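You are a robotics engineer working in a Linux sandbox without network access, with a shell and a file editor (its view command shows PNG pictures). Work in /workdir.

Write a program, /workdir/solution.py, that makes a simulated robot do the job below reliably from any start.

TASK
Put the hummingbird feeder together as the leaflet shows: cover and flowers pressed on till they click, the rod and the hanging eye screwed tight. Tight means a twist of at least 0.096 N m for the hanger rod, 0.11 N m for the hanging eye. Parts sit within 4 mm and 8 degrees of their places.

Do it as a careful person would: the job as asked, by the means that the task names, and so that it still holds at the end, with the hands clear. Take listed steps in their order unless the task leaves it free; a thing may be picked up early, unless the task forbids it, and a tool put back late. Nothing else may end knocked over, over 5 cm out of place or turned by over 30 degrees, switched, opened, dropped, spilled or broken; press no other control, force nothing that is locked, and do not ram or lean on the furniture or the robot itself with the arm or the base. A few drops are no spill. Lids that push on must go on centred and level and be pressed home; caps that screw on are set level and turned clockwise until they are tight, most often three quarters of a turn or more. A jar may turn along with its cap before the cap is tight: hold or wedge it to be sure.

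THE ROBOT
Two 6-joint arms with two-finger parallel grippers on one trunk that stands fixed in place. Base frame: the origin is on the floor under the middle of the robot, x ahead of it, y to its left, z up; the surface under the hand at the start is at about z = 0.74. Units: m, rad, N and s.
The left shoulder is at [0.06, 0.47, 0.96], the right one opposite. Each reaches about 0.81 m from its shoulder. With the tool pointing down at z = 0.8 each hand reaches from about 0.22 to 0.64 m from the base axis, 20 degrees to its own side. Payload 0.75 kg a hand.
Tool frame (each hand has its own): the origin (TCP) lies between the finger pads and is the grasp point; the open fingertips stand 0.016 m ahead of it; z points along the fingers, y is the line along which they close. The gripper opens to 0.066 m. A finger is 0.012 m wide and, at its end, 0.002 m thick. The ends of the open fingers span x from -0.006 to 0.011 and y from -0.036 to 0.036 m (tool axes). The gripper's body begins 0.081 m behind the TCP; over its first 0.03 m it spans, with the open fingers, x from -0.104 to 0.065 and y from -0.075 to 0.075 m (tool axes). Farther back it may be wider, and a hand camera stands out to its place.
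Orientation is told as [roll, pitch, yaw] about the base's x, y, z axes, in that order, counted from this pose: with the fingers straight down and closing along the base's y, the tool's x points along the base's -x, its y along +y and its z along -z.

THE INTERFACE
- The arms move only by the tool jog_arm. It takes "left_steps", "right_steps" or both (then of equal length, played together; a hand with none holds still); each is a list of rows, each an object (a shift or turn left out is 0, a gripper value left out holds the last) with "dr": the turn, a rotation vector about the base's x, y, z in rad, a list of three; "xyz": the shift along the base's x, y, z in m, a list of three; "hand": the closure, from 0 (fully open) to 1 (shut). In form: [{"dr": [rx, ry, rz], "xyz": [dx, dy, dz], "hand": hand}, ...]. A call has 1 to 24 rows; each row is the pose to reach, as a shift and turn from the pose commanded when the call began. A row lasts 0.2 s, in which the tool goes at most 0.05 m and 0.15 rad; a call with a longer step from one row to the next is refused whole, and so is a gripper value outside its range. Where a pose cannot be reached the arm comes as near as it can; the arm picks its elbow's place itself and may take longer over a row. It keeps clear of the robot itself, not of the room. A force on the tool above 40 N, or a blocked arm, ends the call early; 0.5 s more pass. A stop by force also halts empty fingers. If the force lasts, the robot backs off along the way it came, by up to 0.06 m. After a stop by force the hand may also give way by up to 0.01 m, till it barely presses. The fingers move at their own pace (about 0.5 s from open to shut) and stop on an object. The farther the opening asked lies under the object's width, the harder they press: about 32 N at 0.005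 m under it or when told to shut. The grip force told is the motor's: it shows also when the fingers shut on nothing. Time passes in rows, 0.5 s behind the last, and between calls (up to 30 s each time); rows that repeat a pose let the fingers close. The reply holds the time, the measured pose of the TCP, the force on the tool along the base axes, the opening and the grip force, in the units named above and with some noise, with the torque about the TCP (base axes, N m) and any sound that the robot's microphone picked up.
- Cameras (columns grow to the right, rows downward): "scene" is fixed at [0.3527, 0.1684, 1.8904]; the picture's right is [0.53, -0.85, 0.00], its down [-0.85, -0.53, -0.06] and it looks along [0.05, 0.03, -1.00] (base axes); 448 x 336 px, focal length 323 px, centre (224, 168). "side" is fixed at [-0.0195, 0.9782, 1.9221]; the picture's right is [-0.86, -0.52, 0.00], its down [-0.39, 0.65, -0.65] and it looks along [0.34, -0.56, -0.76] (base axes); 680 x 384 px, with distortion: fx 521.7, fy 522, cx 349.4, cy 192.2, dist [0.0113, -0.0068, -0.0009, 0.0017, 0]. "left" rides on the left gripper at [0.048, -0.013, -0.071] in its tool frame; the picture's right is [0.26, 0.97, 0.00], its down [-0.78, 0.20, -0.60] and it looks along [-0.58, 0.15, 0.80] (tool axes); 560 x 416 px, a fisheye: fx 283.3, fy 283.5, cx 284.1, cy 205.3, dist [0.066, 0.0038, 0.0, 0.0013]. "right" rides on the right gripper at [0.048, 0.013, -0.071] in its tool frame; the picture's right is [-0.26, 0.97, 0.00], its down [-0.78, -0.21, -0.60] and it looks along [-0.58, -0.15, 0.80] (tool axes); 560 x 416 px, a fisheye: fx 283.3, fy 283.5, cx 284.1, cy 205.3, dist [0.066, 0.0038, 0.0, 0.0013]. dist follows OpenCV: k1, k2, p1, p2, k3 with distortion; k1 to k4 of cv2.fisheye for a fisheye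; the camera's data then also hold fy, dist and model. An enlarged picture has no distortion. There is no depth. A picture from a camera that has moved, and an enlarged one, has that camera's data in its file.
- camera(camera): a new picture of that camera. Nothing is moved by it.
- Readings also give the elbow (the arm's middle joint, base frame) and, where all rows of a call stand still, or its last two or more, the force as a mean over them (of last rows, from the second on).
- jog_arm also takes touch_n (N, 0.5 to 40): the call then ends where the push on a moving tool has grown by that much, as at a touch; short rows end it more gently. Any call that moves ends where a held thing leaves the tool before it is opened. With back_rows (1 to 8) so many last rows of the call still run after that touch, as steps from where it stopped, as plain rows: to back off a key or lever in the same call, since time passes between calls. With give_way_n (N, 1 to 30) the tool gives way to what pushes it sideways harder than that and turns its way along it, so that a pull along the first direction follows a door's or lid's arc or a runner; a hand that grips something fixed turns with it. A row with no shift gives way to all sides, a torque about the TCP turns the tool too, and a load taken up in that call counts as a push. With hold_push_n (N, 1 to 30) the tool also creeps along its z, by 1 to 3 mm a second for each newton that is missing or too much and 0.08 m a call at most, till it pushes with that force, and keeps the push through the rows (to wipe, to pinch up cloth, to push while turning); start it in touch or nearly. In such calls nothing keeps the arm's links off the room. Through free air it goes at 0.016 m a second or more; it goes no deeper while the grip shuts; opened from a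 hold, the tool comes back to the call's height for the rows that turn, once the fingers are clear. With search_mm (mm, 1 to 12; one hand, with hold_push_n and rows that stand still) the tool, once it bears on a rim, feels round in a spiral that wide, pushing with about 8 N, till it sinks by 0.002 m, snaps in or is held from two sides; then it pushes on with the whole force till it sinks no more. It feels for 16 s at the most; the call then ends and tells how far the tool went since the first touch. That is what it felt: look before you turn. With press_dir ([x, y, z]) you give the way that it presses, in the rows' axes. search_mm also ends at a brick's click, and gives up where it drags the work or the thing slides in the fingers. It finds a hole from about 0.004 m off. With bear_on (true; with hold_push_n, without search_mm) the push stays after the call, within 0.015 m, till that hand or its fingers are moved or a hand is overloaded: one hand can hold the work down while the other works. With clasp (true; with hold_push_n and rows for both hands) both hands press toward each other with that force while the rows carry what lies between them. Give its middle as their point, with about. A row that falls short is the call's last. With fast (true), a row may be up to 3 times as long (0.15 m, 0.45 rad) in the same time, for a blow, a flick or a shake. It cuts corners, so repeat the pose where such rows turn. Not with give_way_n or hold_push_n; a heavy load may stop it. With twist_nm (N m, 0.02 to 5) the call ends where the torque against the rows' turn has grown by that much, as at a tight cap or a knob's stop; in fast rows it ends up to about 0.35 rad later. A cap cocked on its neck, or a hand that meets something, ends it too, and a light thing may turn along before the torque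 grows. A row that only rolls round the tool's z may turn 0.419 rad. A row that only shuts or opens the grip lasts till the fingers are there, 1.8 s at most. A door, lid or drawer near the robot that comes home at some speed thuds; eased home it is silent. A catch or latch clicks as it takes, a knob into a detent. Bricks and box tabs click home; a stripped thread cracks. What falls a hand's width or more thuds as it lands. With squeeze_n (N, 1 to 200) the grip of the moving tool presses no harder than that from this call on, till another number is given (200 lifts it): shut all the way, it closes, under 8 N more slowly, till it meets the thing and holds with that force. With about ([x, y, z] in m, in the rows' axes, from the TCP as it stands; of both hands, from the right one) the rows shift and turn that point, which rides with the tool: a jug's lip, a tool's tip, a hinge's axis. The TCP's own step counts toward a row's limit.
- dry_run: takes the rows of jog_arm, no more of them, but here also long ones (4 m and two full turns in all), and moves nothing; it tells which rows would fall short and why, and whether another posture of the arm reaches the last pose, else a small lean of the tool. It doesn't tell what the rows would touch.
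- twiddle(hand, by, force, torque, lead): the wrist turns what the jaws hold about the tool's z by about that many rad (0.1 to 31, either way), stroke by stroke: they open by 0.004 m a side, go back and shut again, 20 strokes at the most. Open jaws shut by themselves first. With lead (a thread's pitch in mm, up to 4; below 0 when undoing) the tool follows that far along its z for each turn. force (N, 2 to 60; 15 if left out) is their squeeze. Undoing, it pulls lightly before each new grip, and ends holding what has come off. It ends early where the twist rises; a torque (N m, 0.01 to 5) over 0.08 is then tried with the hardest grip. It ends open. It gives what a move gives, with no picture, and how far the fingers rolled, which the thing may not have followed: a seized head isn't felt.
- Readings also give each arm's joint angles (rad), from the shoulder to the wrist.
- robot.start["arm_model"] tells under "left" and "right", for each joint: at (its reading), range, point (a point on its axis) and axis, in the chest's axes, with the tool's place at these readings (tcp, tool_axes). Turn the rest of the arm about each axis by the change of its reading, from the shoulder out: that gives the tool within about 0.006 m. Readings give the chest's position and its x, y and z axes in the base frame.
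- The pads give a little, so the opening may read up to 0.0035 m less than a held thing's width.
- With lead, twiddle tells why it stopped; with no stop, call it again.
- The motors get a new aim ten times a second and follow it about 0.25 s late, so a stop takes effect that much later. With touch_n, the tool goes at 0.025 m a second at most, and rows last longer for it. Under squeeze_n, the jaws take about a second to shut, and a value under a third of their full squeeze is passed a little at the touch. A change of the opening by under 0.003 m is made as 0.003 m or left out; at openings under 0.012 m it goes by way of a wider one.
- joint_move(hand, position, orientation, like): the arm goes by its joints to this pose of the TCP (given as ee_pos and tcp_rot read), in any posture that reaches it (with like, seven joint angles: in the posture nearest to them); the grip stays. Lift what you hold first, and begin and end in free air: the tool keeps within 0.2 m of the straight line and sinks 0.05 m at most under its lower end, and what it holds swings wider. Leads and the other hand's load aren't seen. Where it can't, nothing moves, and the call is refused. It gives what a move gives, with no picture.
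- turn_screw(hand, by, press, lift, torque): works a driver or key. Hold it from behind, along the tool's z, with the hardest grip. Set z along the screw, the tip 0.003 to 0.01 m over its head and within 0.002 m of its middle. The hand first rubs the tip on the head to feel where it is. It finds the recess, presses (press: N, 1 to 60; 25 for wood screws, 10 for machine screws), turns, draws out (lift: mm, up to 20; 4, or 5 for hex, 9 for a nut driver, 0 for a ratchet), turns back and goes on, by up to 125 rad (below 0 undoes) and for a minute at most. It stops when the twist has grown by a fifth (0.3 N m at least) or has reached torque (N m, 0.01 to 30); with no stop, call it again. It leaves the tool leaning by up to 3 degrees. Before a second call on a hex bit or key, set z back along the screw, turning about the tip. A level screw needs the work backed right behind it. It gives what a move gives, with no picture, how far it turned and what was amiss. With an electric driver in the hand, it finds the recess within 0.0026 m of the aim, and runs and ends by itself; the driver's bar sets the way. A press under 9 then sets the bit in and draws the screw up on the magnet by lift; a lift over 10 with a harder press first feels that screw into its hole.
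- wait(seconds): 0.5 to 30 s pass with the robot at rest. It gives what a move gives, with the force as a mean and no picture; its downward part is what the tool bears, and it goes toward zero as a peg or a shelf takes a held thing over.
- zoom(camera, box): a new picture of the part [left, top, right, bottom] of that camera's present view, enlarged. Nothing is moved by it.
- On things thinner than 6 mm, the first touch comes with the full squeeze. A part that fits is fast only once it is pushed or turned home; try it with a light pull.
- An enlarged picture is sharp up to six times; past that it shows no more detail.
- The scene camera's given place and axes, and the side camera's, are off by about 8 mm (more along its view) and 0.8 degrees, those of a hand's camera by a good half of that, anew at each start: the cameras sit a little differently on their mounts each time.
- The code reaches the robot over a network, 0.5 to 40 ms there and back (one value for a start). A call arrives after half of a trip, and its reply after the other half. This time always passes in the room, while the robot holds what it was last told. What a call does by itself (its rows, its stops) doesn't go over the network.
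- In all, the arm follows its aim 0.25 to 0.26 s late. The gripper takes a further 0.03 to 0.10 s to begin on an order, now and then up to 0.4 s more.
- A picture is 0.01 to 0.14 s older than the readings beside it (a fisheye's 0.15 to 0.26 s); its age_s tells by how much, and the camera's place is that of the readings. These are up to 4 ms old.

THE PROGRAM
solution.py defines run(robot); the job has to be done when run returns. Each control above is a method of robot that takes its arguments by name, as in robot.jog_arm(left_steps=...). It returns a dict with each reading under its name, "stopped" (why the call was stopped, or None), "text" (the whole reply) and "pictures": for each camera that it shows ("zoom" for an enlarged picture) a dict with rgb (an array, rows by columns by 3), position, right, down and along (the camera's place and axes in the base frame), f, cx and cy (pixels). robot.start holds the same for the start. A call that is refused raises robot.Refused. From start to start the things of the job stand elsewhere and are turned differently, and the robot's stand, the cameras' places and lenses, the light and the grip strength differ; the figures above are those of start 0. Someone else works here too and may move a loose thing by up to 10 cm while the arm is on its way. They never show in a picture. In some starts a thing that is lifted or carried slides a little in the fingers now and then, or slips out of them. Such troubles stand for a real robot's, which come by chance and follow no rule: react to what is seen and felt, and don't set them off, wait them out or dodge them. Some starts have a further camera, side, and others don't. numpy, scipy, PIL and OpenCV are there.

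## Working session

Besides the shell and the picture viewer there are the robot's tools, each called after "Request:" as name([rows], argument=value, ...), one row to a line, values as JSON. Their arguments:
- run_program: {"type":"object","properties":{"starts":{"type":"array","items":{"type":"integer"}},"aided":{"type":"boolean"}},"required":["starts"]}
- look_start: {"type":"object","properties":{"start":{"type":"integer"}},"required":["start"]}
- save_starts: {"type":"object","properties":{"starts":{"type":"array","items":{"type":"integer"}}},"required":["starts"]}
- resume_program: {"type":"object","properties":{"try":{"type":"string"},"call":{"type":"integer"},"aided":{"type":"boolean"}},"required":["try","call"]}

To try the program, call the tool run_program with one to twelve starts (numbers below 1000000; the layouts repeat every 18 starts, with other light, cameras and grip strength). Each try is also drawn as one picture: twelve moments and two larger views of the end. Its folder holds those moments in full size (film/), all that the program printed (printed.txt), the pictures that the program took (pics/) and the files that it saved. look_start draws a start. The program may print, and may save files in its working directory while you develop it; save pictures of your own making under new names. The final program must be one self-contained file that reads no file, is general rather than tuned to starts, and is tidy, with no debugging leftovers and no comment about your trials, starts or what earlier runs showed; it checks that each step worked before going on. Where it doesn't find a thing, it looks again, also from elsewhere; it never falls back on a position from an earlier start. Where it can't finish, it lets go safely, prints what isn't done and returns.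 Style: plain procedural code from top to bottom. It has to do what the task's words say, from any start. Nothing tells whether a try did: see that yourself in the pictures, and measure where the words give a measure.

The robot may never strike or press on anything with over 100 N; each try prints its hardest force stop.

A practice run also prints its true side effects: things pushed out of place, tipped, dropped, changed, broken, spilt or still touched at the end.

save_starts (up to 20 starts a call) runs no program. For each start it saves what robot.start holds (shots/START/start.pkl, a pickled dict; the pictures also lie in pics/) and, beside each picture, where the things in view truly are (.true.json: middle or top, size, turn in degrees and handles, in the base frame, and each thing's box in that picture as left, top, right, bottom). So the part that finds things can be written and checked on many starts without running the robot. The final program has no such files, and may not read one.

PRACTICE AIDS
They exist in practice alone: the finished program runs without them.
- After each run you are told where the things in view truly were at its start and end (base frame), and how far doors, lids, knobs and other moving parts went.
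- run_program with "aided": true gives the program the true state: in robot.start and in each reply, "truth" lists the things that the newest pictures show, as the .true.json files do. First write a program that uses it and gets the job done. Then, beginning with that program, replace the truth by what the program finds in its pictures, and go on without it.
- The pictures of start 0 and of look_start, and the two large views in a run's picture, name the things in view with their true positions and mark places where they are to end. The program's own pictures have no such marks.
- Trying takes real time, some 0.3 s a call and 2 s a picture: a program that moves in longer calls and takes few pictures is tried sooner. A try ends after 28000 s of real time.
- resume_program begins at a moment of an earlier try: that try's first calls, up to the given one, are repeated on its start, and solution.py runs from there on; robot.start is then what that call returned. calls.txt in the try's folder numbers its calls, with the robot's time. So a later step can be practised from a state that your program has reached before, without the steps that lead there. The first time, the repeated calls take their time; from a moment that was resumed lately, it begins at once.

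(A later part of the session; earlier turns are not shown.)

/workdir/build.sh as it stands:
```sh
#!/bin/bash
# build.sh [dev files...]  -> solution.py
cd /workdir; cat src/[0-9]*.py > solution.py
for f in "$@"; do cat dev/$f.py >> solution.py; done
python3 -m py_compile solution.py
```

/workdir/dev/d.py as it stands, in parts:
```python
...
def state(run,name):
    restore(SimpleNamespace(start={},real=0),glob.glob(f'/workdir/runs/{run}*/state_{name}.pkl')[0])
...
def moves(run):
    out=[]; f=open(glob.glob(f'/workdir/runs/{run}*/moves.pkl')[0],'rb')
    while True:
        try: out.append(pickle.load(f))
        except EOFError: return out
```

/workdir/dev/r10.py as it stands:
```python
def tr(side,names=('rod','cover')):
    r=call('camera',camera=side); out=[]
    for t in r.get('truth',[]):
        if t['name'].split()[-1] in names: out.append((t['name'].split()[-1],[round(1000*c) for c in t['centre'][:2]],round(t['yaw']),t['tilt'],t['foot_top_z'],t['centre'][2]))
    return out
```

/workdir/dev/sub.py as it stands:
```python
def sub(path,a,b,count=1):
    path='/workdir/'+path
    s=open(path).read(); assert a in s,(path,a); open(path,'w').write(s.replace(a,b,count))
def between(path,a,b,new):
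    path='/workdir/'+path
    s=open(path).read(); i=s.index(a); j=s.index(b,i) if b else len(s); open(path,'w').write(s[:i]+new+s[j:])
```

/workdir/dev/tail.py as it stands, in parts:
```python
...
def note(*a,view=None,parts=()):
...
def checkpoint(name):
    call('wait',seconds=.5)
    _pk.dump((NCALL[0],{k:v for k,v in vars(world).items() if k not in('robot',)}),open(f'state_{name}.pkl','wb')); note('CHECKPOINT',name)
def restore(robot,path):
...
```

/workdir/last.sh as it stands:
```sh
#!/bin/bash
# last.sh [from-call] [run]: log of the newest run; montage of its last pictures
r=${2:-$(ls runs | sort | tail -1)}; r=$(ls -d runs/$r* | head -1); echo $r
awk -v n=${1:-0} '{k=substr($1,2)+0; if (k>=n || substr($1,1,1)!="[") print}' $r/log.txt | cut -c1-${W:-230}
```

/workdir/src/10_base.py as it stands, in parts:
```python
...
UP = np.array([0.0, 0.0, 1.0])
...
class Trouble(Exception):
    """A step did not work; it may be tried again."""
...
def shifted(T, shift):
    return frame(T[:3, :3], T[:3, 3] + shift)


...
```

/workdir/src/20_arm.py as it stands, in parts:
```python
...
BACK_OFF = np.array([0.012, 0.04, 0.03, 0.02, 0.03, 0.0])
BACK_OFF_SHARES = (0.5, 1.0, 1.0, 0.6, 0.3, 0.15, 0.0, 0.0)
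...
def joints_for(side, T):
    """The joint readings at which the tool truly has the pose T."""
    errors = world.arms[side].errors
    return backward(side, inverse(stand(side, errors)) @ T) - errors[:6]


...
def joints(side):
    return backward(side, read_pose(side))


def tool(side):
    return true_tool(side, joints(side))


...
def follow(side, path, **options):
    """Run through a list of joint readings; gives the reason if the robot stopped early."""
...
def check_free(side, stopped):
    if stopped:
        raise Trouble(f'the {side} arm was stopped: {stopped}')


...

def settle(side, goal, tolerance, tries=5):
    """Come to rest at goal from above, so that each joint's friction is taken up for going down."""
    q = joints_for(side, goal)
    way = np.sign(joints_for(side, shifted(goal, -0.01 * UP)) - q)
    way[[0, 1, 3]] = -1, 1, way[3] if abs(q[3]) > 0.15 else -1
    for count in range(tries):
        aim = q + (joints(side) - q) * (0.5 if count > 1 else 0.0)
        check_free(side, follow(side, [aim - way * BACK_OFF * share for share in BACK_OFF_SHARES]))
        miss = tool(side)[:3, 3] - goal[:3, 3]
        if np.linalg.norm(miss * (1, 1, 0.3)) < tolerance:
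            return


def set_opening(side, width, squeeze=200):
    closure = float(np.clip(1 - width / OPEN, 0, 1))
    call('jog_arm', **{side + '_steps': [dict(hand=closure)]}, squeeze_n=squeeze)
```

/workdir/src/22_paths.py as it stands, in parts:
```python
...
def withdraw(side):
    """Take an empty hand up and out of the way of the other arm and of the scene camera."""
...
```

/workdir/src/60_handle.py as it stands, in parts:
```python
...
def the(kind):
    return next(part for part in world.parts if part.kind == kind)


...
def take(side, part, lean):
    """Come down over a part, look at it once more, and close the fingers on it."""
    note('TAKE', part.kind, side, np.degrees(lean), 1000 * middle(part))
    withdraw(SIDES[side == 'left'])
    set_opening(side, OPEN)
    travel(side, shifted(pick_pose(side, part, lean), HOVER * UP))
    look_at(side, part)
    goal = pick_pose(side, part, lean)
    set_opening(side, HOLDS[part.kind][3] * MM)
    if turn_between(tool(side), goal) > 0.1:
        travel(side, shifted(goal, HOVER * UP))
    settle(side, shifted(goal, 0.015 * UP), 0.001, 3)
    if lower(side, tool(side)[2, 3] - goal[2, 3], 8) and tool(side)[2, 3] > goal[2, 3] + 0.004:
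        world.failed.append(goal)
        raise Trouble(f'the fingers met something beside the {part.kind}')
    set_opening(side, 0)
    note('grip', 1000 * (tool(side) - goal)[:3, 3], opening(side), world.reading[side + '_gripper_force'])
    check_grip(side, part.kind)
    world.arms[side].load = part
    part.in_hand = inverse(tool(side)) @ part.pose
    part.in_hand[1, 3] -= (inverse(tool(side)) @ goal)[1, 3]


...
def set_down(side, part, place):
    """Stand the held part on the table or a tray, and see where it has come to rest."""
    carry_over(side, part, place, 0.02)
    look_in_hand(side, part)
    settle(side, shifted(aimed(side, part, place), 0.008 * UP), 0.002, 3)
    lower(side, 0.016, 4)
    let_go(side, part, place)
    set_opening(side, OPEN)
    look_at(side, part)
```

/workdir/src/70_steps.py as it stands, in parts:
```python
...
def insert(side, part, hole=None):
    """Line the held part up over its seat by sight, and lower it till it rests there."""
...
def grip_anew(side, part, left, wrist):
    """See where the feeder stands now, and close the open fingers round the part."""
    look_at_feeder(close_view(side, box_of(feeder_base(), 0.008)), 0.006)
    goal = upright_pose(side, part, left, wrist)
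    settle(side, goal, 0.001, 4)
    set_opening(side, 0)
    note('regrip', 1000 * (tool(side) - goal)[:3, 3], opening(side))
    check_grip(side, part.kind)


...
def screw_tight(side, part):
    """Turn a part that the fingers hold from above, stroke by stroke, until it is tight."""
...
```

```bash
cd /workdir; ./last.sh 0 036; cut -c1-260 runs/036_start0/trace.txt; cat runs/036_start0/calls.txt | tail -50
```

```text
runs/036_start0
[504] PLAN eye 0.2979497868780231 left 0.0 None
[504] TAKE eye left 0.0 [370.03   0.36 765.01]
[512] locate eye 0.38 [0.53 1.7  0.  ] [0.02 0.01 0.95] v0512_1
[517] lower 15.9 [ -0.39   0.73 -17.3 ] None [1.7, -3.8, 2.2]
[518] grip [-2.86 -0.58 -1.99] 0.017 32.3
[519] CHECKPOINT eyeheld
[524] locate eye 0.39 [-0.6   0.42  0.24] [-1.59 -0.34 -0.77] v0524_2
[524] locate cover 0.6 [ 0.08 -0.34  0.  ] [ 0.  0. -0.] v0524_3
[529] settled [ 0.23 -1.58 10.41]
[530] locate eye 0.42 [-0.58 -0.86  0.21] [-0.7  -0.7  -0.32] v0530_4
[530] locate cover 0.55 [-0.28 -0.38  0.  ] [ 0.  0. -0.] v0530_5
[535] settled [ 0.27 -0.05 12.77]
[536] lower 16.0 [-0.25  0.1  -8.71] stopped in row 5 (left hand): the force on the tool changed by as much as was asked; the commanded pose now lies on the row's line, as far along as the tool got [-0.7, 0.8, 3.3]
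[536] z [0.03 0.06 4.06]
[537] [('moat', [436, 226], 147, 0, [0.868, 0.892], 0.88), ('rod', [437, 226], -178, 0, [0.764, 0.899], 0.832), ('eye', [437, 226], 110, 0, [0.896, 0.938], 0.917)]
[538] CHECKPOINT eyeon
[539] roll 1.5 -0.97 [437.66 228.82 912.98] 0.04 [-6.2, 5.0, 5.9] 0.017 None []
[540] [('moat', [434, 225], 147, 0, [0.868, 0.892], 0.88), ('rod', [435, 226], -178, 0, [0.764, 0.899], 0.832), ('eye', [435, 226], 21, 0, [0.896, 0.938], 0.917)]
[541] roll 1.5 0.51 [437.38 227.74 912.11] 0.042 [-1.6, -1.0, 8.9] 0.017 None []
[542] [('moat', [434, 226], 147, 0, [0.868, 0.892], 0.88), ('rod', [435, 226], -178, 0, [0.764, 0.899], 0.832), ('eye', [435, 226], -66, 0, [0.896, 0.938], 0.917)]
[543] roll 1.5 1.99 [437.53 227.31 911.43] 0.042 [2.8, -2.3, 8.4] 0.0173 None []
[544] [('moat', [435, 225], 146, 0, [0.868, 0.893], 0.88), ('rod', [435, 226], -178, 0, [0.764, 0.9], 0.832), ('eye', [436, 226], -156, 0, [0.896, 0.938], 0.917)]
[505] jog_arm r n=8 want [  0.56   1.35 114.87] got [  4.1   6.7 117. ] F [-3.8, -5.5, -3.9] M [0.19, -0.09, -0.02] gap 0.0659 {}  []
[506] jog_arm r n=24 want [  24.68 -621.81  115.53] got [  31.1 -619.   130.9] F [9.2, -3.8, 3.1] M [0.09, 0.05, 0.01] gap 0.0659 {}  []
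[507] jog_arm r n=10 want [-173.12  -74.04   -1.56] got [-175.9  -76.4    5.5] F [4.6, -5.6, 3.9] M [0.06, 0.15, 0.01] gap 0.0659 {}  []
[508] jog_arm l n=1 want [0 0 0] got [-0.2  0.2  0. ] F [-0.5, -0.8, -0.6] M [0.07, -0.17, -0.05] gap 0.0659 {'squeeze_n': 200}  []
[509] jog_arm l n=24 want [ 283.31 -453.92 -152.4 ] got [ 280.6 -450.  -156.4] F [-8.7, 4.7, -0.7] M [0.15, 0.17, 0.06] gap 0.0659 {}  []
[510] jog_arm l n=10 want [-147.57 -236.02  -99.58] got [-146.  -236.6 -100.6] F [-8.2, 13.4, 1.1] M [-0.13, -0.04, 0.02] gap 0.0659 {}  []
[511] jog_arm l n=3 want [  1.18  -3.93 -10.68] got [ 1.6 -5.2 -8.8] F [2.1, -3.1, 2.0] M [0.15, 0.14, 0.04] gap 0.0659 {}  []
[513] jog_arm l n=1 want [0 0 0] got [-0.4  0.1 -1.6] F [2.3, -3.6, 1.7] M [0.16, 0.13, 0.02] gap 0.0338 {'squeeze_n': 200}  []
[514] jog_arm l n=10 want [  1.06   1.79 -28.34] got [  3.4   2.9 -24.8] F [1.9, -3.5, 3.3] M [0.25, 0.08, -0.02] gap 0.0338 {}  []
[515] jog_arm l n=10 want [-2.05 -1.54 -3.57] got [-1.3 -2.5 -3. ] F [1.6, -0.4, 2.4] M [0.16, 0.07, -0.02] gap 0.0338 {}  []
[516] jog_arm l n=10 want [-0.36  0.45 -0.27] got [-2.9 -0.5  0.3] F [2.0, -2.9, 3.4] M [0.27, 0.07, -0.02] gap 0.0338 {}  []
[517] jog_arm l n=7 want [ -0.27   0.33 -15.85] got [ -0.5   0.8 -17.3] F [1.7, -3.8, 2.2] M [0.21, 0.08, -0.03] gap 0.0338 {'touch_n': 8}  []
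[518] jog_arm l n=1 want [0 0 0] got [-0.3  0.1 -0.6] F [-4.1, 8.7, 3.6] M [-0.12, -0.15, -0.01] gap 0.017 {'squeeze_n': 200}  []
[520] jog_arm l n=5 want [ 4.69 -7.35 43.38] got [-0.4  0.4 14.9] F [-0.3, -0.5, -5.0] M [-0.21, -0.15, -0.01] gap 0.017 {}  []
[521] jog_arm l n=8 want [ -0.85   1.81 120.  ] got [  2.6  -3.4 119.3] F [0.2, 0.9, -4.6] M [-0.16, -0.13, 0.0] gap 0.017 {}  []
[522] jog_arm l n=17 want [ 73.96 233.41  36.04] got [ 76.6 227.2  51.6] F [9.7, -6.3, 1.1] M [0.13, 0.15, 0.0] gap 0.017 {}  []
[523] jog_arm l n=23 want [ 0. -0.  0.] got [-1.1  2.  12. ] F [-4.7, 2.7, -1.5] M [0.04, -0.01, -0.01] gap 0.017 {}  []
[525] jog_arm l n=9 want [ -6.74   0.96 -55.52] got [ -1.4   4.1 -41.4] F [4.8, -1.4, 18.4] M [0.17, 0.27, 0.01] gap 0.017 {}  []
[526] jog_arm l n=10 want [-3.14 -1.77  4.75] got [-5. -2.  0.] F [0.0, 0.8, 9.4] M [0.05, -0.1, -0.02] gap 0.0167 {}  []
[527] jog_arm l n=10 want [0.94 0.1  2.34] got [-0.4 -1.5  0.1] F [2.3, -1.5, 7.7] M [0.1, 0.17, 0.03] gap 0.0167 {}  []
[528] jog_arm l n=10 want [1.14 0.85 2.3 ] got [ 0.4  0.7 -0.1] F [0.1, -0.3, 2.0] M [0.05, 0.11, 0.0] gap 0.0167 {}  []
[529] jog_arm l n=10 want [0.94 0.5  2.34] got [ 2.  -0.5  3.1] F [1.2, -0.3, 2.9] M [0.1, 0.03, -0.02] gap 0.0167 {}  []
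[531] jog_arm l n=10 want [-0.32  1.31  1.59] got [-0.3  2.3  1.1] F [1.3, 0.2, 3.0] M [0.18, 0.14, -0.01] gap 0.0167 {}  []
[532] jog_arm l n=10 want [-0.04 -0.98  0.46] got [-1.  -0.4  1.6] F [2.4, -0.5, 2.4] M [0.21, 0.13, 0.01] gap 0.0167 {}  []
[533] jog_arm l n=10 want [ 0.47 -0.28 -0.57] got [ 0.8 -1.1 -2. ] F [0.6, -0.3, 2.8] M [0.08, 0.04, -0.02] gap 0.0167 {}  []
[534] jog_arm l n=10 want [0.08 0.26 0.44] got [-0.4  0.5  1.6] F [1.4, -0.4, 3.2] M [0.15, 0.15, -0.04] gap 0.0167 {}  []
[535] jog_arm l n=10 want [ 0.27  0.02 -0.37] got [0.8 0.  0. ] F [0.7, -1.1, 3.8] M [0.21, 0.14, -0.01] gap 0.0167 {}  []
[536] jog_arm l n=7 want [ -0.38   0.18 -15.98] got [-0.3  0.1 -8.7] F [-0.7, 0.8, 3.3] M [-0.2, -0.28, -0.01] gap 0.0167 {'touch_n': 4} stopped in row 5 (left hand): the force on the tool changed by as much as was asked; the commanded pose now lies on the row
[539] jog_arm l n=10 want [0 0 0] got [ 0.4 -1.  -0.9] F [-6.2, 5.0, 5.9] M [-0.21, -0.26, 0.02] gap 0.017 {'hold_push_n': 5, 'twist_nm': 0.1}  []
[541] jog_arm l n=10 want [0 0 0] got [-0.1 -1.1 -0.7] F [-1.6, -1.0, 8.9] M [0.21, -0.2, 0.02] gap 0.017 {'hold_push_n': 5, 'twist_nm': 0.1}  []
[543] jog_arm l n=10 want [0 0 0] got [ 0.3 -0.6 -0.4] F [2.8, -2.3, 8.4] M [-0.19, -0.06, 0.04] gap 0.0173 {'hold_push_n': 5, 'twist_nm': 0.1}  []
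495 1003.4 s jog_arm
496 1006.1 s jog_arm
497 1006.2 s zoom
498 1008.8 s jog_arm
499 1011.3 s jog_arm
500 1013.0 s jog_arm
501 1013.8 s jog_arm
502 1015.7 s jog_arm
503 1016.6 s jog_arm
504 1016.7 s zoom
505 1018.9 s jog_arm
506 1024.3 s jog_arm
507 1026.8 s jog_arm
508 1027.6 s jog_arm
509 1032.9 s jog_arm
510 1035.5 s jog_arm
511 1036.6 s jog_arm
512 1036.7 s zoom
513 1037.7 s jog_arm
514 1040.2 s jog_arm
515 1042.7 s jog_arm
516 1045.3 s jog_arm
517 1047.2 s jog_arm
518 1048.2 s jog_arm
519 1049.2 s wait
520 1050.8 s jog_arm
521 1053.0 s jog_arm
522 1057.0 s jog_arm
523 1062.2 s jog_arm
524 1062.2 s zoom
525 1064.7 s jog_arm
526 1067.2 s jog_arm
527 1069.8 s jog_arm
528 1072.3 s jog_arm
529 1074.9 s jog_arm
530 1074.9 s zoom
531 1077.5 s jog_arm
532 1080.1 s jog_arm
533 1082.6 s jog_arm
534 1085.2 s jog_arm
535 1087.7 s jog_arm
536 1089.2 s jog_arm
537 1089.3 s camera
538 1090.3 s wait
539 1092.9 s jog_arm
540 1092.9 s camera
541 1095.5 s jog_arm
542 1095.5 s camera
543 1098.1 s jog_arm
544 1098.1 s camera
```

```bash
cd /workdir; cat > dev/x2.py <<'E'
import sys; sys.path.insert(0,'dev')
from d import *
state('036','eyeon')
for m in moves(sys.argv[1]):
    print(m['n'],m['side'][0],'q1',m['q1'],'aim-q1',(1000*(m['aim']-m['q1'])).round(0),'goal-q1',(1000*(m['goal']-m['q1'])).round(0),'l0',(1000*m['l0']).round(0), 'st' if m['st'] else '')
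E
python3 dev/x2.py 036
```

```text
505 r q1 [ 0.9897  0.8536  0.641  -0.0049  1.6032  0.0665] aim-q1 [  0. -38.  78.  -1. -35.  -2.] goal-q1 [  0. -17.  86.  -1. -37.  -0.] l0 [-0. -0.  0. -0.  0.  0.] 
507 r q1 [-0.9108 -0.2745  1.8226  0.009   1.5934  0.0164] aim-q1 [ -7.  -8.  34.  -0. -26.  -4.] goal-q1 [ -3.  14.  26.  -4. -24.  -2.] l0 [  0. -21.  -7.   0.   2.  -2.] 
510 l q1 [-1.0102  0.9344  0.888   0.0513  1.3611  1.2274] aim-q1 [ -2. -13. -14.  -7.   3.   9.] goal-q1 [  0. -32. -10.  -5.   5.   7.] l0 [ -2. -19.  -3.  -2.   2.   2.] 
511 l q1 [-1.0103  0.9337  0.919   0.0451  1.292   1.2375] aim-q1 [-2. 23. -5. -1.  3. -1.] goal-q1 [ 0.  4. -8.  1.  5. -3.] l0 [-2. 19. -3. -2. -2.  2.] 
514 l q1 [-1.0053  0.9662  0.9475  0.0531  1.2279  1.2143] aim-q1 [-4. 30. -6. -9.  1.  3.] goal-q1 [-2. 11. -9. -7.  3.  6.] l0 [-2. 19.  3. -2. -2.  2.] 
515 l q1 [-1.007   0.9823  0.9257  0.0451  1.239   1.2264] aim-q1 [ -2.  14.  16.  -1. -10.  -5.] goal-q1 [-1. -5. 13.  1. -8. -6.] l0 [-2. 19.  3. -2. -2. -2.] 
516 l q1 [-1.0122  0.9743  0.9406  0.0463  1.2297  1.2155] aim-q1 [ 3. 25. -5. -3.  3.  6.] goal-q1 [ 5.  5. -9. -1.  5.  8.] l0 [-2. 19.  3. -2. -2.  2.] 
517 l q1 [-1.0114  0.9997  0.9513  0.0445  1.1939  1.2164] aim-q1 [-3. 20. -4. -0.  4. -2.] goal-q1 [-1.  1. -7.  2.  6. -1.] l0 [-2. 19.  3. -2. -2. -2.] 
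520 l q1 [-1.0108  0.9772  0.9453  0.0405  1.2285  1.2185] aim-q1 [ -1. -30.   0.  -4.   3.  -1.] goal-q1 [  1. -11.   3.  -2.   1.   1.] l0 [-2. 19.  3. -2. -2. -2.] 
521 l q1 [-1.0106  0.8796  0.7278  0.0395  1.5484  1.2222] aim-q1 [ -2. -49.  47.  -1. -26.  -7.] goal-q1 [ -1. -28.  50.   1. -27.  -6.] l0 [ -2. -21.  -3.  -2.   2.  -2.] 
522 l q1 [-0.6111  0.3859  1.421   0.0878  1.3497 -0.0455] aim-q1 [ 21. -38.  68. -39. -68.  26.] goal-q1 [ 19. -18.  65. -41. -66.  28.] l0 [ -2. -21.  -3.  -2.   2.  -2.] 
523 l q1 [-0.6185  0.3818  1.3883  0.1092  1.4045 -2.5044] aim-q1 [  9. -17.  36. -19. -57.   3.] goal-q1 [  7.   4.  33. -21. -55.   4.] l0 [  2. -21.   3.   2.  -2.  -2.] 
525 l q1 [-0.5976  0.4099  1.4844  0.0761  1.2832 -2.4882] aim-q1 [-8.  3. 15. -5. -7.  4.] goal-q1 [ -6. -18.  12.  -3.  -5.   2.] l0 [  2. -21.   3.   2.  -2.  -2.] 
526 l q1 [-0.6045  0.3993  1.5012  0.069   1.276  -2.4836] aim-q1 [-2. 11. -1.  2.  0. -0.] goal-q1 [ 1. -7. -5.  4.  2. -2.] l0 [-3. 18.  3. -2. -2.  2.] 
527 l q1 [-0.6087  0.403   1.495   0.0712  1.2821 -2.4912] aim-q1 [ 2. 11.  7. -3. -7.  8.] goal-q1 [ 5. -8.  4. -0. -5.  6.] l0 [-3. 18.  3. -2. -2.  2.] 
528 l q1 [-0.6053  0.3997  1.5003  0.0676  1.2749 -2.4852] aim-q1 [-3. 16. -1.  2.  3. -1.] goal-q1 [-1. -2. -5.  4.  5. -3.] l0 [-3. 18.  3. -2. -2.  2.] 
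529 l q1 [-0.6052  0.4001  1.4889  0.0709  1.2821 -2.4852] aim-q1 [-2. 14. 13. -3. -8.  2.] goal-q1 [ 1. -4. 10. -1. -6. -0.] l0 [-3. 18.  3. -2. -2.  2.] 
531 l q1 [-0.6045  0.4022  1.4824  0.0779  1.299  -2.4897] aim-q1 [-4. 19. -0. -4.  1.  1.] goal-q1 [-1.  1. -4. -2.  3.  3.] l0 [-3. 18.  3. -2. -2.  2.] 
532 l q1 [-0.6057  0.3977  1.4839  0.0759  1.3008 -2.4852] aim-q1 [-3. 24. -2. -2. -1. -0.] goal-q1 [ 0.  6. -5.  0.  1. -2.] l0 [-3. 18.  3. -2. -2. -2.] 
533 l q1 [-0.608   0.4066  1.4769  0.079   1.3031 -2.4893] aim-q1 [-0. 12.  8. -5. -4.  5.] goal-q1 [ 2. -6.  4. -3. -2.  3.] l0 [-3. 18.  3. -2. -2.  2.] 
534 l q1 [-0.6078  0.4001  1.4815  0.0796  1.3006 -2.4882] aim-q1 [-2. 23. -1. -4. -0.  2.] goal-q1 [ 1.  5. -4. -2.  2.  0.] l0 [-3. 18.  3. -2. -2.  2.] 
535 l q1 [-0.6033  0.403   1.4765  0.0714  1.3036 -2.4826] aim-q1 [-6. 17.  7.  4. -4. -3.] goal-q1 [-3. -1.  4.  6. -2. -5.] l0 [-3. 18.  3. -2. -2.  2.] 
536 l q1 [-0.6035  0.4114  1.4936  0.0719  1.2782 -2.4846] aim-q1 [ -2.  27.  14.  -3. -22.   3.] goal-q1 [  0.   9.  11.  -0. -20.   1.] l0 [-3. 18.  3. -2. -2.  2.] st
```

```bash
cd /workdir; python3 - <<'E'
import sys; sys.path.insert(0,'dev')
from sub import *
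between('src/20_arm.py','def settle(','def set_opening','''def settle(side, goal, tolerance):
    """Come to rest at goal from above, so that each joint's friction is taken up for going down."""
    q = joints_for(side, goal)
    way = np.sign(joints_for(side, shifted(goal, -0.01 * UP)) - q)
    way[[0, 1, 3]] = -1, 1, way[3] if abs(q[3]) > 0.15 else -1

    def come_to(aim):
        check_free(side, follow(side, [aim - way * BACK_OFF * share for share in BACK_OFF_SHARES]))
        return np.linalg.norm((tool(side)[:3, 3] - goal[:3, 3]) * (1, 1, 0.3))

    if np.linalg.norm(tool(side)[:3, 3] - goal[:3, 3]) > 0.008:
        come_to(joints_for(side, shifted(goal, 0.012 * UP)))
    miss = come_to(q)
    for count in range(8):
        if miss < tolerance * (1 + 0.15 * count):
            return
        miss = come_to((q + joints(side)) / 2)
    if miss > 0.003:
        raise Trouble(f'the {side} hand does not come to rest where it should')


''')
sub('src/60_handle.py','settle(side, shifted(goal, 0.015 * UP), 0.001, 3)','settle(side, shifted(goal, 0.015 * UP), 0.001)')
sub('src/60_handle.py','0.008 * UP), 0.002, 3)','0.008 * UP), 0.002)')
sub('src/70_steps.py','settle(side, goal, 0.001, 4)','settle(side, goal, 0.001)')
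E
cat > dev/r14.py <<'E'
_stroke=stroke
def stroke(side,w,p):
    r=_stroke(side,w,p); note(tr('left',('moat','rod','eye'))); return r
def run(robot):
    restore(robot,'/workdir/runs/036_start0/state_eyeon.pkl')
    screw_tight('left',the('eye'))
    checkpoint('done'); note(tr('left',('moat','rod','eye')))
    withdraw('left')
E
./build.sh tail r10 r14
```

```text
(no output)
```

Request:
resume_program(try="036_start0", call=538, aided=true)

```text
start 0: the program ran to its end; ended at 1286 s after 91 calls; force stops 0; side effects: none; picture: runs/037_start0/film.png
truly, at the start (base frame, m): nectar bowl middle [0.559, 0.286, 0.757], turned -135.0 degrees; perch ring middle [0.45, 0.585, 0.751], turned -90.0 degrees; ant moat middle [0.693, -0.178, 0.752], turned 27.0 degrees; feeder cover middle [0.565, 0.023, 0.757], turned -94.0 degrees; feeding flower middle [0.364, 0.07, 0.754], turned -90.0 degrees; feeding flower middle [0.364, 0.008, 0.754], turned -90.0 degrees; feeding flower middle [0.364, -0.054, 0.754], turned -90.0 degrees; feeding flower middle [0.447, 0.099, 0.754], turned -168.0 degrees; feeding flower middle [0.55, 0.13, 0.75], turned 11.0 degrees; hanger rod middle [0.618, 0.606, 0.753], turned -180.0 degrees; hanging eye middle [0.422, -0.117, 0.765], turned -90.0 degrees; cream parts tray middle [0.482, -0.025, 0.747], turned -90.0 degrees
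truly, at the end (base frame, m): nectar bowl middle [0.435, 0.224, 0.757], turned -156.0 degrees; perch ring middle [0.435, 0.225, 0.759], turned 174.0 degrees; ant moat middle [0.435, 0.225, 0.88], turned 140.0 degrees; feeder cover middle [0.435, 0.224, 0.781], turned 103.0 degrees; feeding flower middle [0.478, 0.234, 0.781], turned -26.0 degrees; feeding flower middle [0.439, 0.268, 0.781], turned 43.0 degrees; feeding flower middle [0.395, 0.242, 0.781], turned 128.0 degrees; feeding flower middle [0.458, 0.187, 0.781], turned 114.0 degrees; feeding flower middle [0.406, 0.191, 0.781], turned 1.0 degrees; hanger rod middle [0.435, 0.224, 0.832], turned 177.0 degrees; hanging eye middle [0.435, 0.224, 0.913], turned 76.0 degrees; cream parts tray middle [0.49, 0.596, 0.747], turned -90.0 degrees
```

```bash
cd /workdir; W=250 ./last.sh 0 037 | grep -v "locate cover"
```

```text
runs/037_start0
[539] roll 3.0 0.52 [437.67 227.65 911.91] 0.066 [-6.2, 3.5, 7.1] 0.017 None []
[540] roll 1.68 2.18 [437.41 227.72 911.3 ] 0.054 [5.0, -3.4, 7.9] 0.0173 None []
[541] [('moat', [435, 226], 146, 0, [0.868, 0.892], 0.88), ('rod', [436, 226], -179, 0, [0.764, 0.9], 0.832), ('eye', [436, 226], -167, 0, [0.895, 0.937], 0.916)]
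[541] STROKE False 4.258174906022827
[542] press 1 {} [-0.1  0.1 -0. ] None [2.0, -2.0, 2.0] []
[549] regrip [-0.67 -0.66 -0.57] 0.017
[550] roll 3.0 2.04 [438.67 229.23 913.7 ] 0.081 [-4.9, 5.2, 8.4] 0.0167 None []
[551] roll 0.16 2.2 [438.66 229.14 913.68] 0.086 [-4.1, 3.3, 8.0] 0.0167 None []
[552] [('moat', [435, 225], 145, 0, [0.868, 0.892], 0.88), ('rod', [436, 226], -179, 0, [0.764, 0.899], 0.832), ('eye', [436, 226], 11, 0, [0.895, 0.937], 0.916)]
[552] STROKE False 3.755569939950933
[553] press 1 {} [-0.21 -0.01 -0.  ] None [-3.2, 4.0, 3.7] []
[560] regrip [-0.16 -0.6   0.04] 0.0167
[561] roll 3.0 2.05 [438.37 228.76 913.98] 0.075 [-3.8, 4.6, 9.3] 0.0167 None []
[562] roll 0.15 2.21 [438.46 228.76 913.96] 0.062 [-1.3, 3.1, 9.4] 0.0167 None []
[563] [('moat', [435, 225], 145, 0, [0.868, 0.892], 0.88), ('rod', [436, 226], -179, 0, [0.764, 0.899], 0.832), ('eye', [436, 226], -171, 0, [0.894, 0.936], 0.915)]
[563] STROKE False 3.2547403438507434
[564] press 1 {} [-0.31 -0.01  0.1 ] None [-2.9, 2.9, 4.0] []
[572] regrip [-0.43 -0.25 -0.66] 0.0167
[573] roll 3.0 2.06 [437.6  228.67 912.79] 0.043 [-3.9, 3.3, 7.0] 0.0167 None []
[574] roll 0.14 2.2 [437.59 228.67 912.68] 0.03 [-1.0, 1.4, 9.4] 0.0167 None []
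[575] [('moat', [435, 226], 145, 0, [0.868, 0.892], 0.88), ('rod', [436, 226], -179, 0, [0.764, 0.899], 0.832), ('eye', [435, 226], 9, 0, [0.894, 0.936], 0.915)]
[575] STROKE False 2.7557115543574007
[576] press 1 {} [-0.72  0.28  0.1 ] None [-4.4, 4.0, 2.9] []
[583] regrip [-0.02 -0.29 -0.05] 0.0165
[584] roll 3.0 2.06 [437.   228.94 913.01] 0.049 [-1.8, 1.9, 9.2] 0.0165 None []
[585] roll 0.14 2.2 [437.   228.74 913.01] 0.071 [-3.7, 3.8, 7.8] 0.0165 None []
[586] [('moat', [434, 226], 145, 0, [0.868, 0.892], 0.88), ('rod', [435, 226], -179, 0, [0.764, 0.899], 0.832), ('eye', [435, 226], -172, 0, [0.893, 0.935], 0.914)]
[586] STROKE False 2.2558678834029346
[587] press 1 {} [-0.11 -0.1  -0.01] None [-4.8, 3.7, 3.6] []
[594] regrip [ 0.1   0.34 -1.56] 0.0165
[595] roll 3.0 2.06 [436.33 228.57 910.5 ] 0.053 [-1.8, 1.8, 8.7] 0.0159 None []
[596] roll 0.14 2.2 [436.33 228.57 910.5 ] 0.072 [-1.2, 1.6, 8.6] 0.0159 None []
[597] [('moat', [434, 226], 145, 0, [0.868, 0.892], 0.88), ('rod', [435, 226], -179, 0, [0.764, 0.899], 0.832), ('eye', [435, 226], 3, 0, [0.893, 0.935], 0.914)]
[597] STROKE False 1.756363430562753
[598] press 1 {} [-0.32  0.09 -0.01] None [-5.1, 3.6, 3.4] []
[606] regrip [-0.65 -0.52 -1.85] 0.0159
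[607] roll 3.0 2.06 [436.73 228.48 910.29] 0.065 [-5.9, 4.1, 7.3] 0.0159 None []
[608] roll 0.14 2.19 [436.83 228.38 910.29] 0.043 [-2.8, 3.4, 8.2] 0.0159 None []
[609] [('moat', [434, 226], 145, 0, [0.868, 0.892], 0.88), ('rod', [434, 226], -179, 0, [0.764, 0.899], 0.832), ('eye', [434, 225], -178, 0, [0.892, 0.934], 0.913)]
[609] STROKE False 1.257645599479411
[610] press 1 {} [-0.31  0.1  -0.01] None [-2.3, 3.2, 3.7] []
[617] regrip [-0.91  0.16 -0.45] 0.0165
[618] roll 3.0 0.77 [435.11 229.26 911.27] -0.09 [-2.0, 1.0, -0.4] 0.0165 stopped in row 12 (left hand): the torque grew by the amount asked; the commanded pose is now the measured one []
[619] roll 0.08 0.82 [437.67 228.16 910.05] 0.108 [2.9, -2.9, 13.0] 0.0159 None []
[620] roll 0.08 0.9 [437.7  228.24 909.99] 0.268 [1.7, -0.7, 10.2] 0.0159 None []
[621] roll 0.08 0.98 [437.92 227.94 909.8 ] 0.234 [1.9, -2.1, 12.0] 0.0159 None []
[622] [('moat', [436, 224], 141, 0, [0.868, 0.892], 0.88), ('rod', [436, 224], 177, 0, [0.764, 0.899], 0.832), ('eye', [436, 224], 77, 0, [0.892, 0.934], 0.913)]
[622] STROKE True 0.9531774315025534
[623] press 1 {} [-1.13  0.56  0.3 ] None [-2.6, 2.2, -0.6] []
[626] CHECKPOINT done
[627] [('moat', [435, 225], 140, 0, [0.868, 0.892], 0.88), ('rod', [435, 224], 177, 0, [0.764, 0.899], 0.832), ('eye', [435, 224], 76, 0, [0.892, 0.934], 0.913)]
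```

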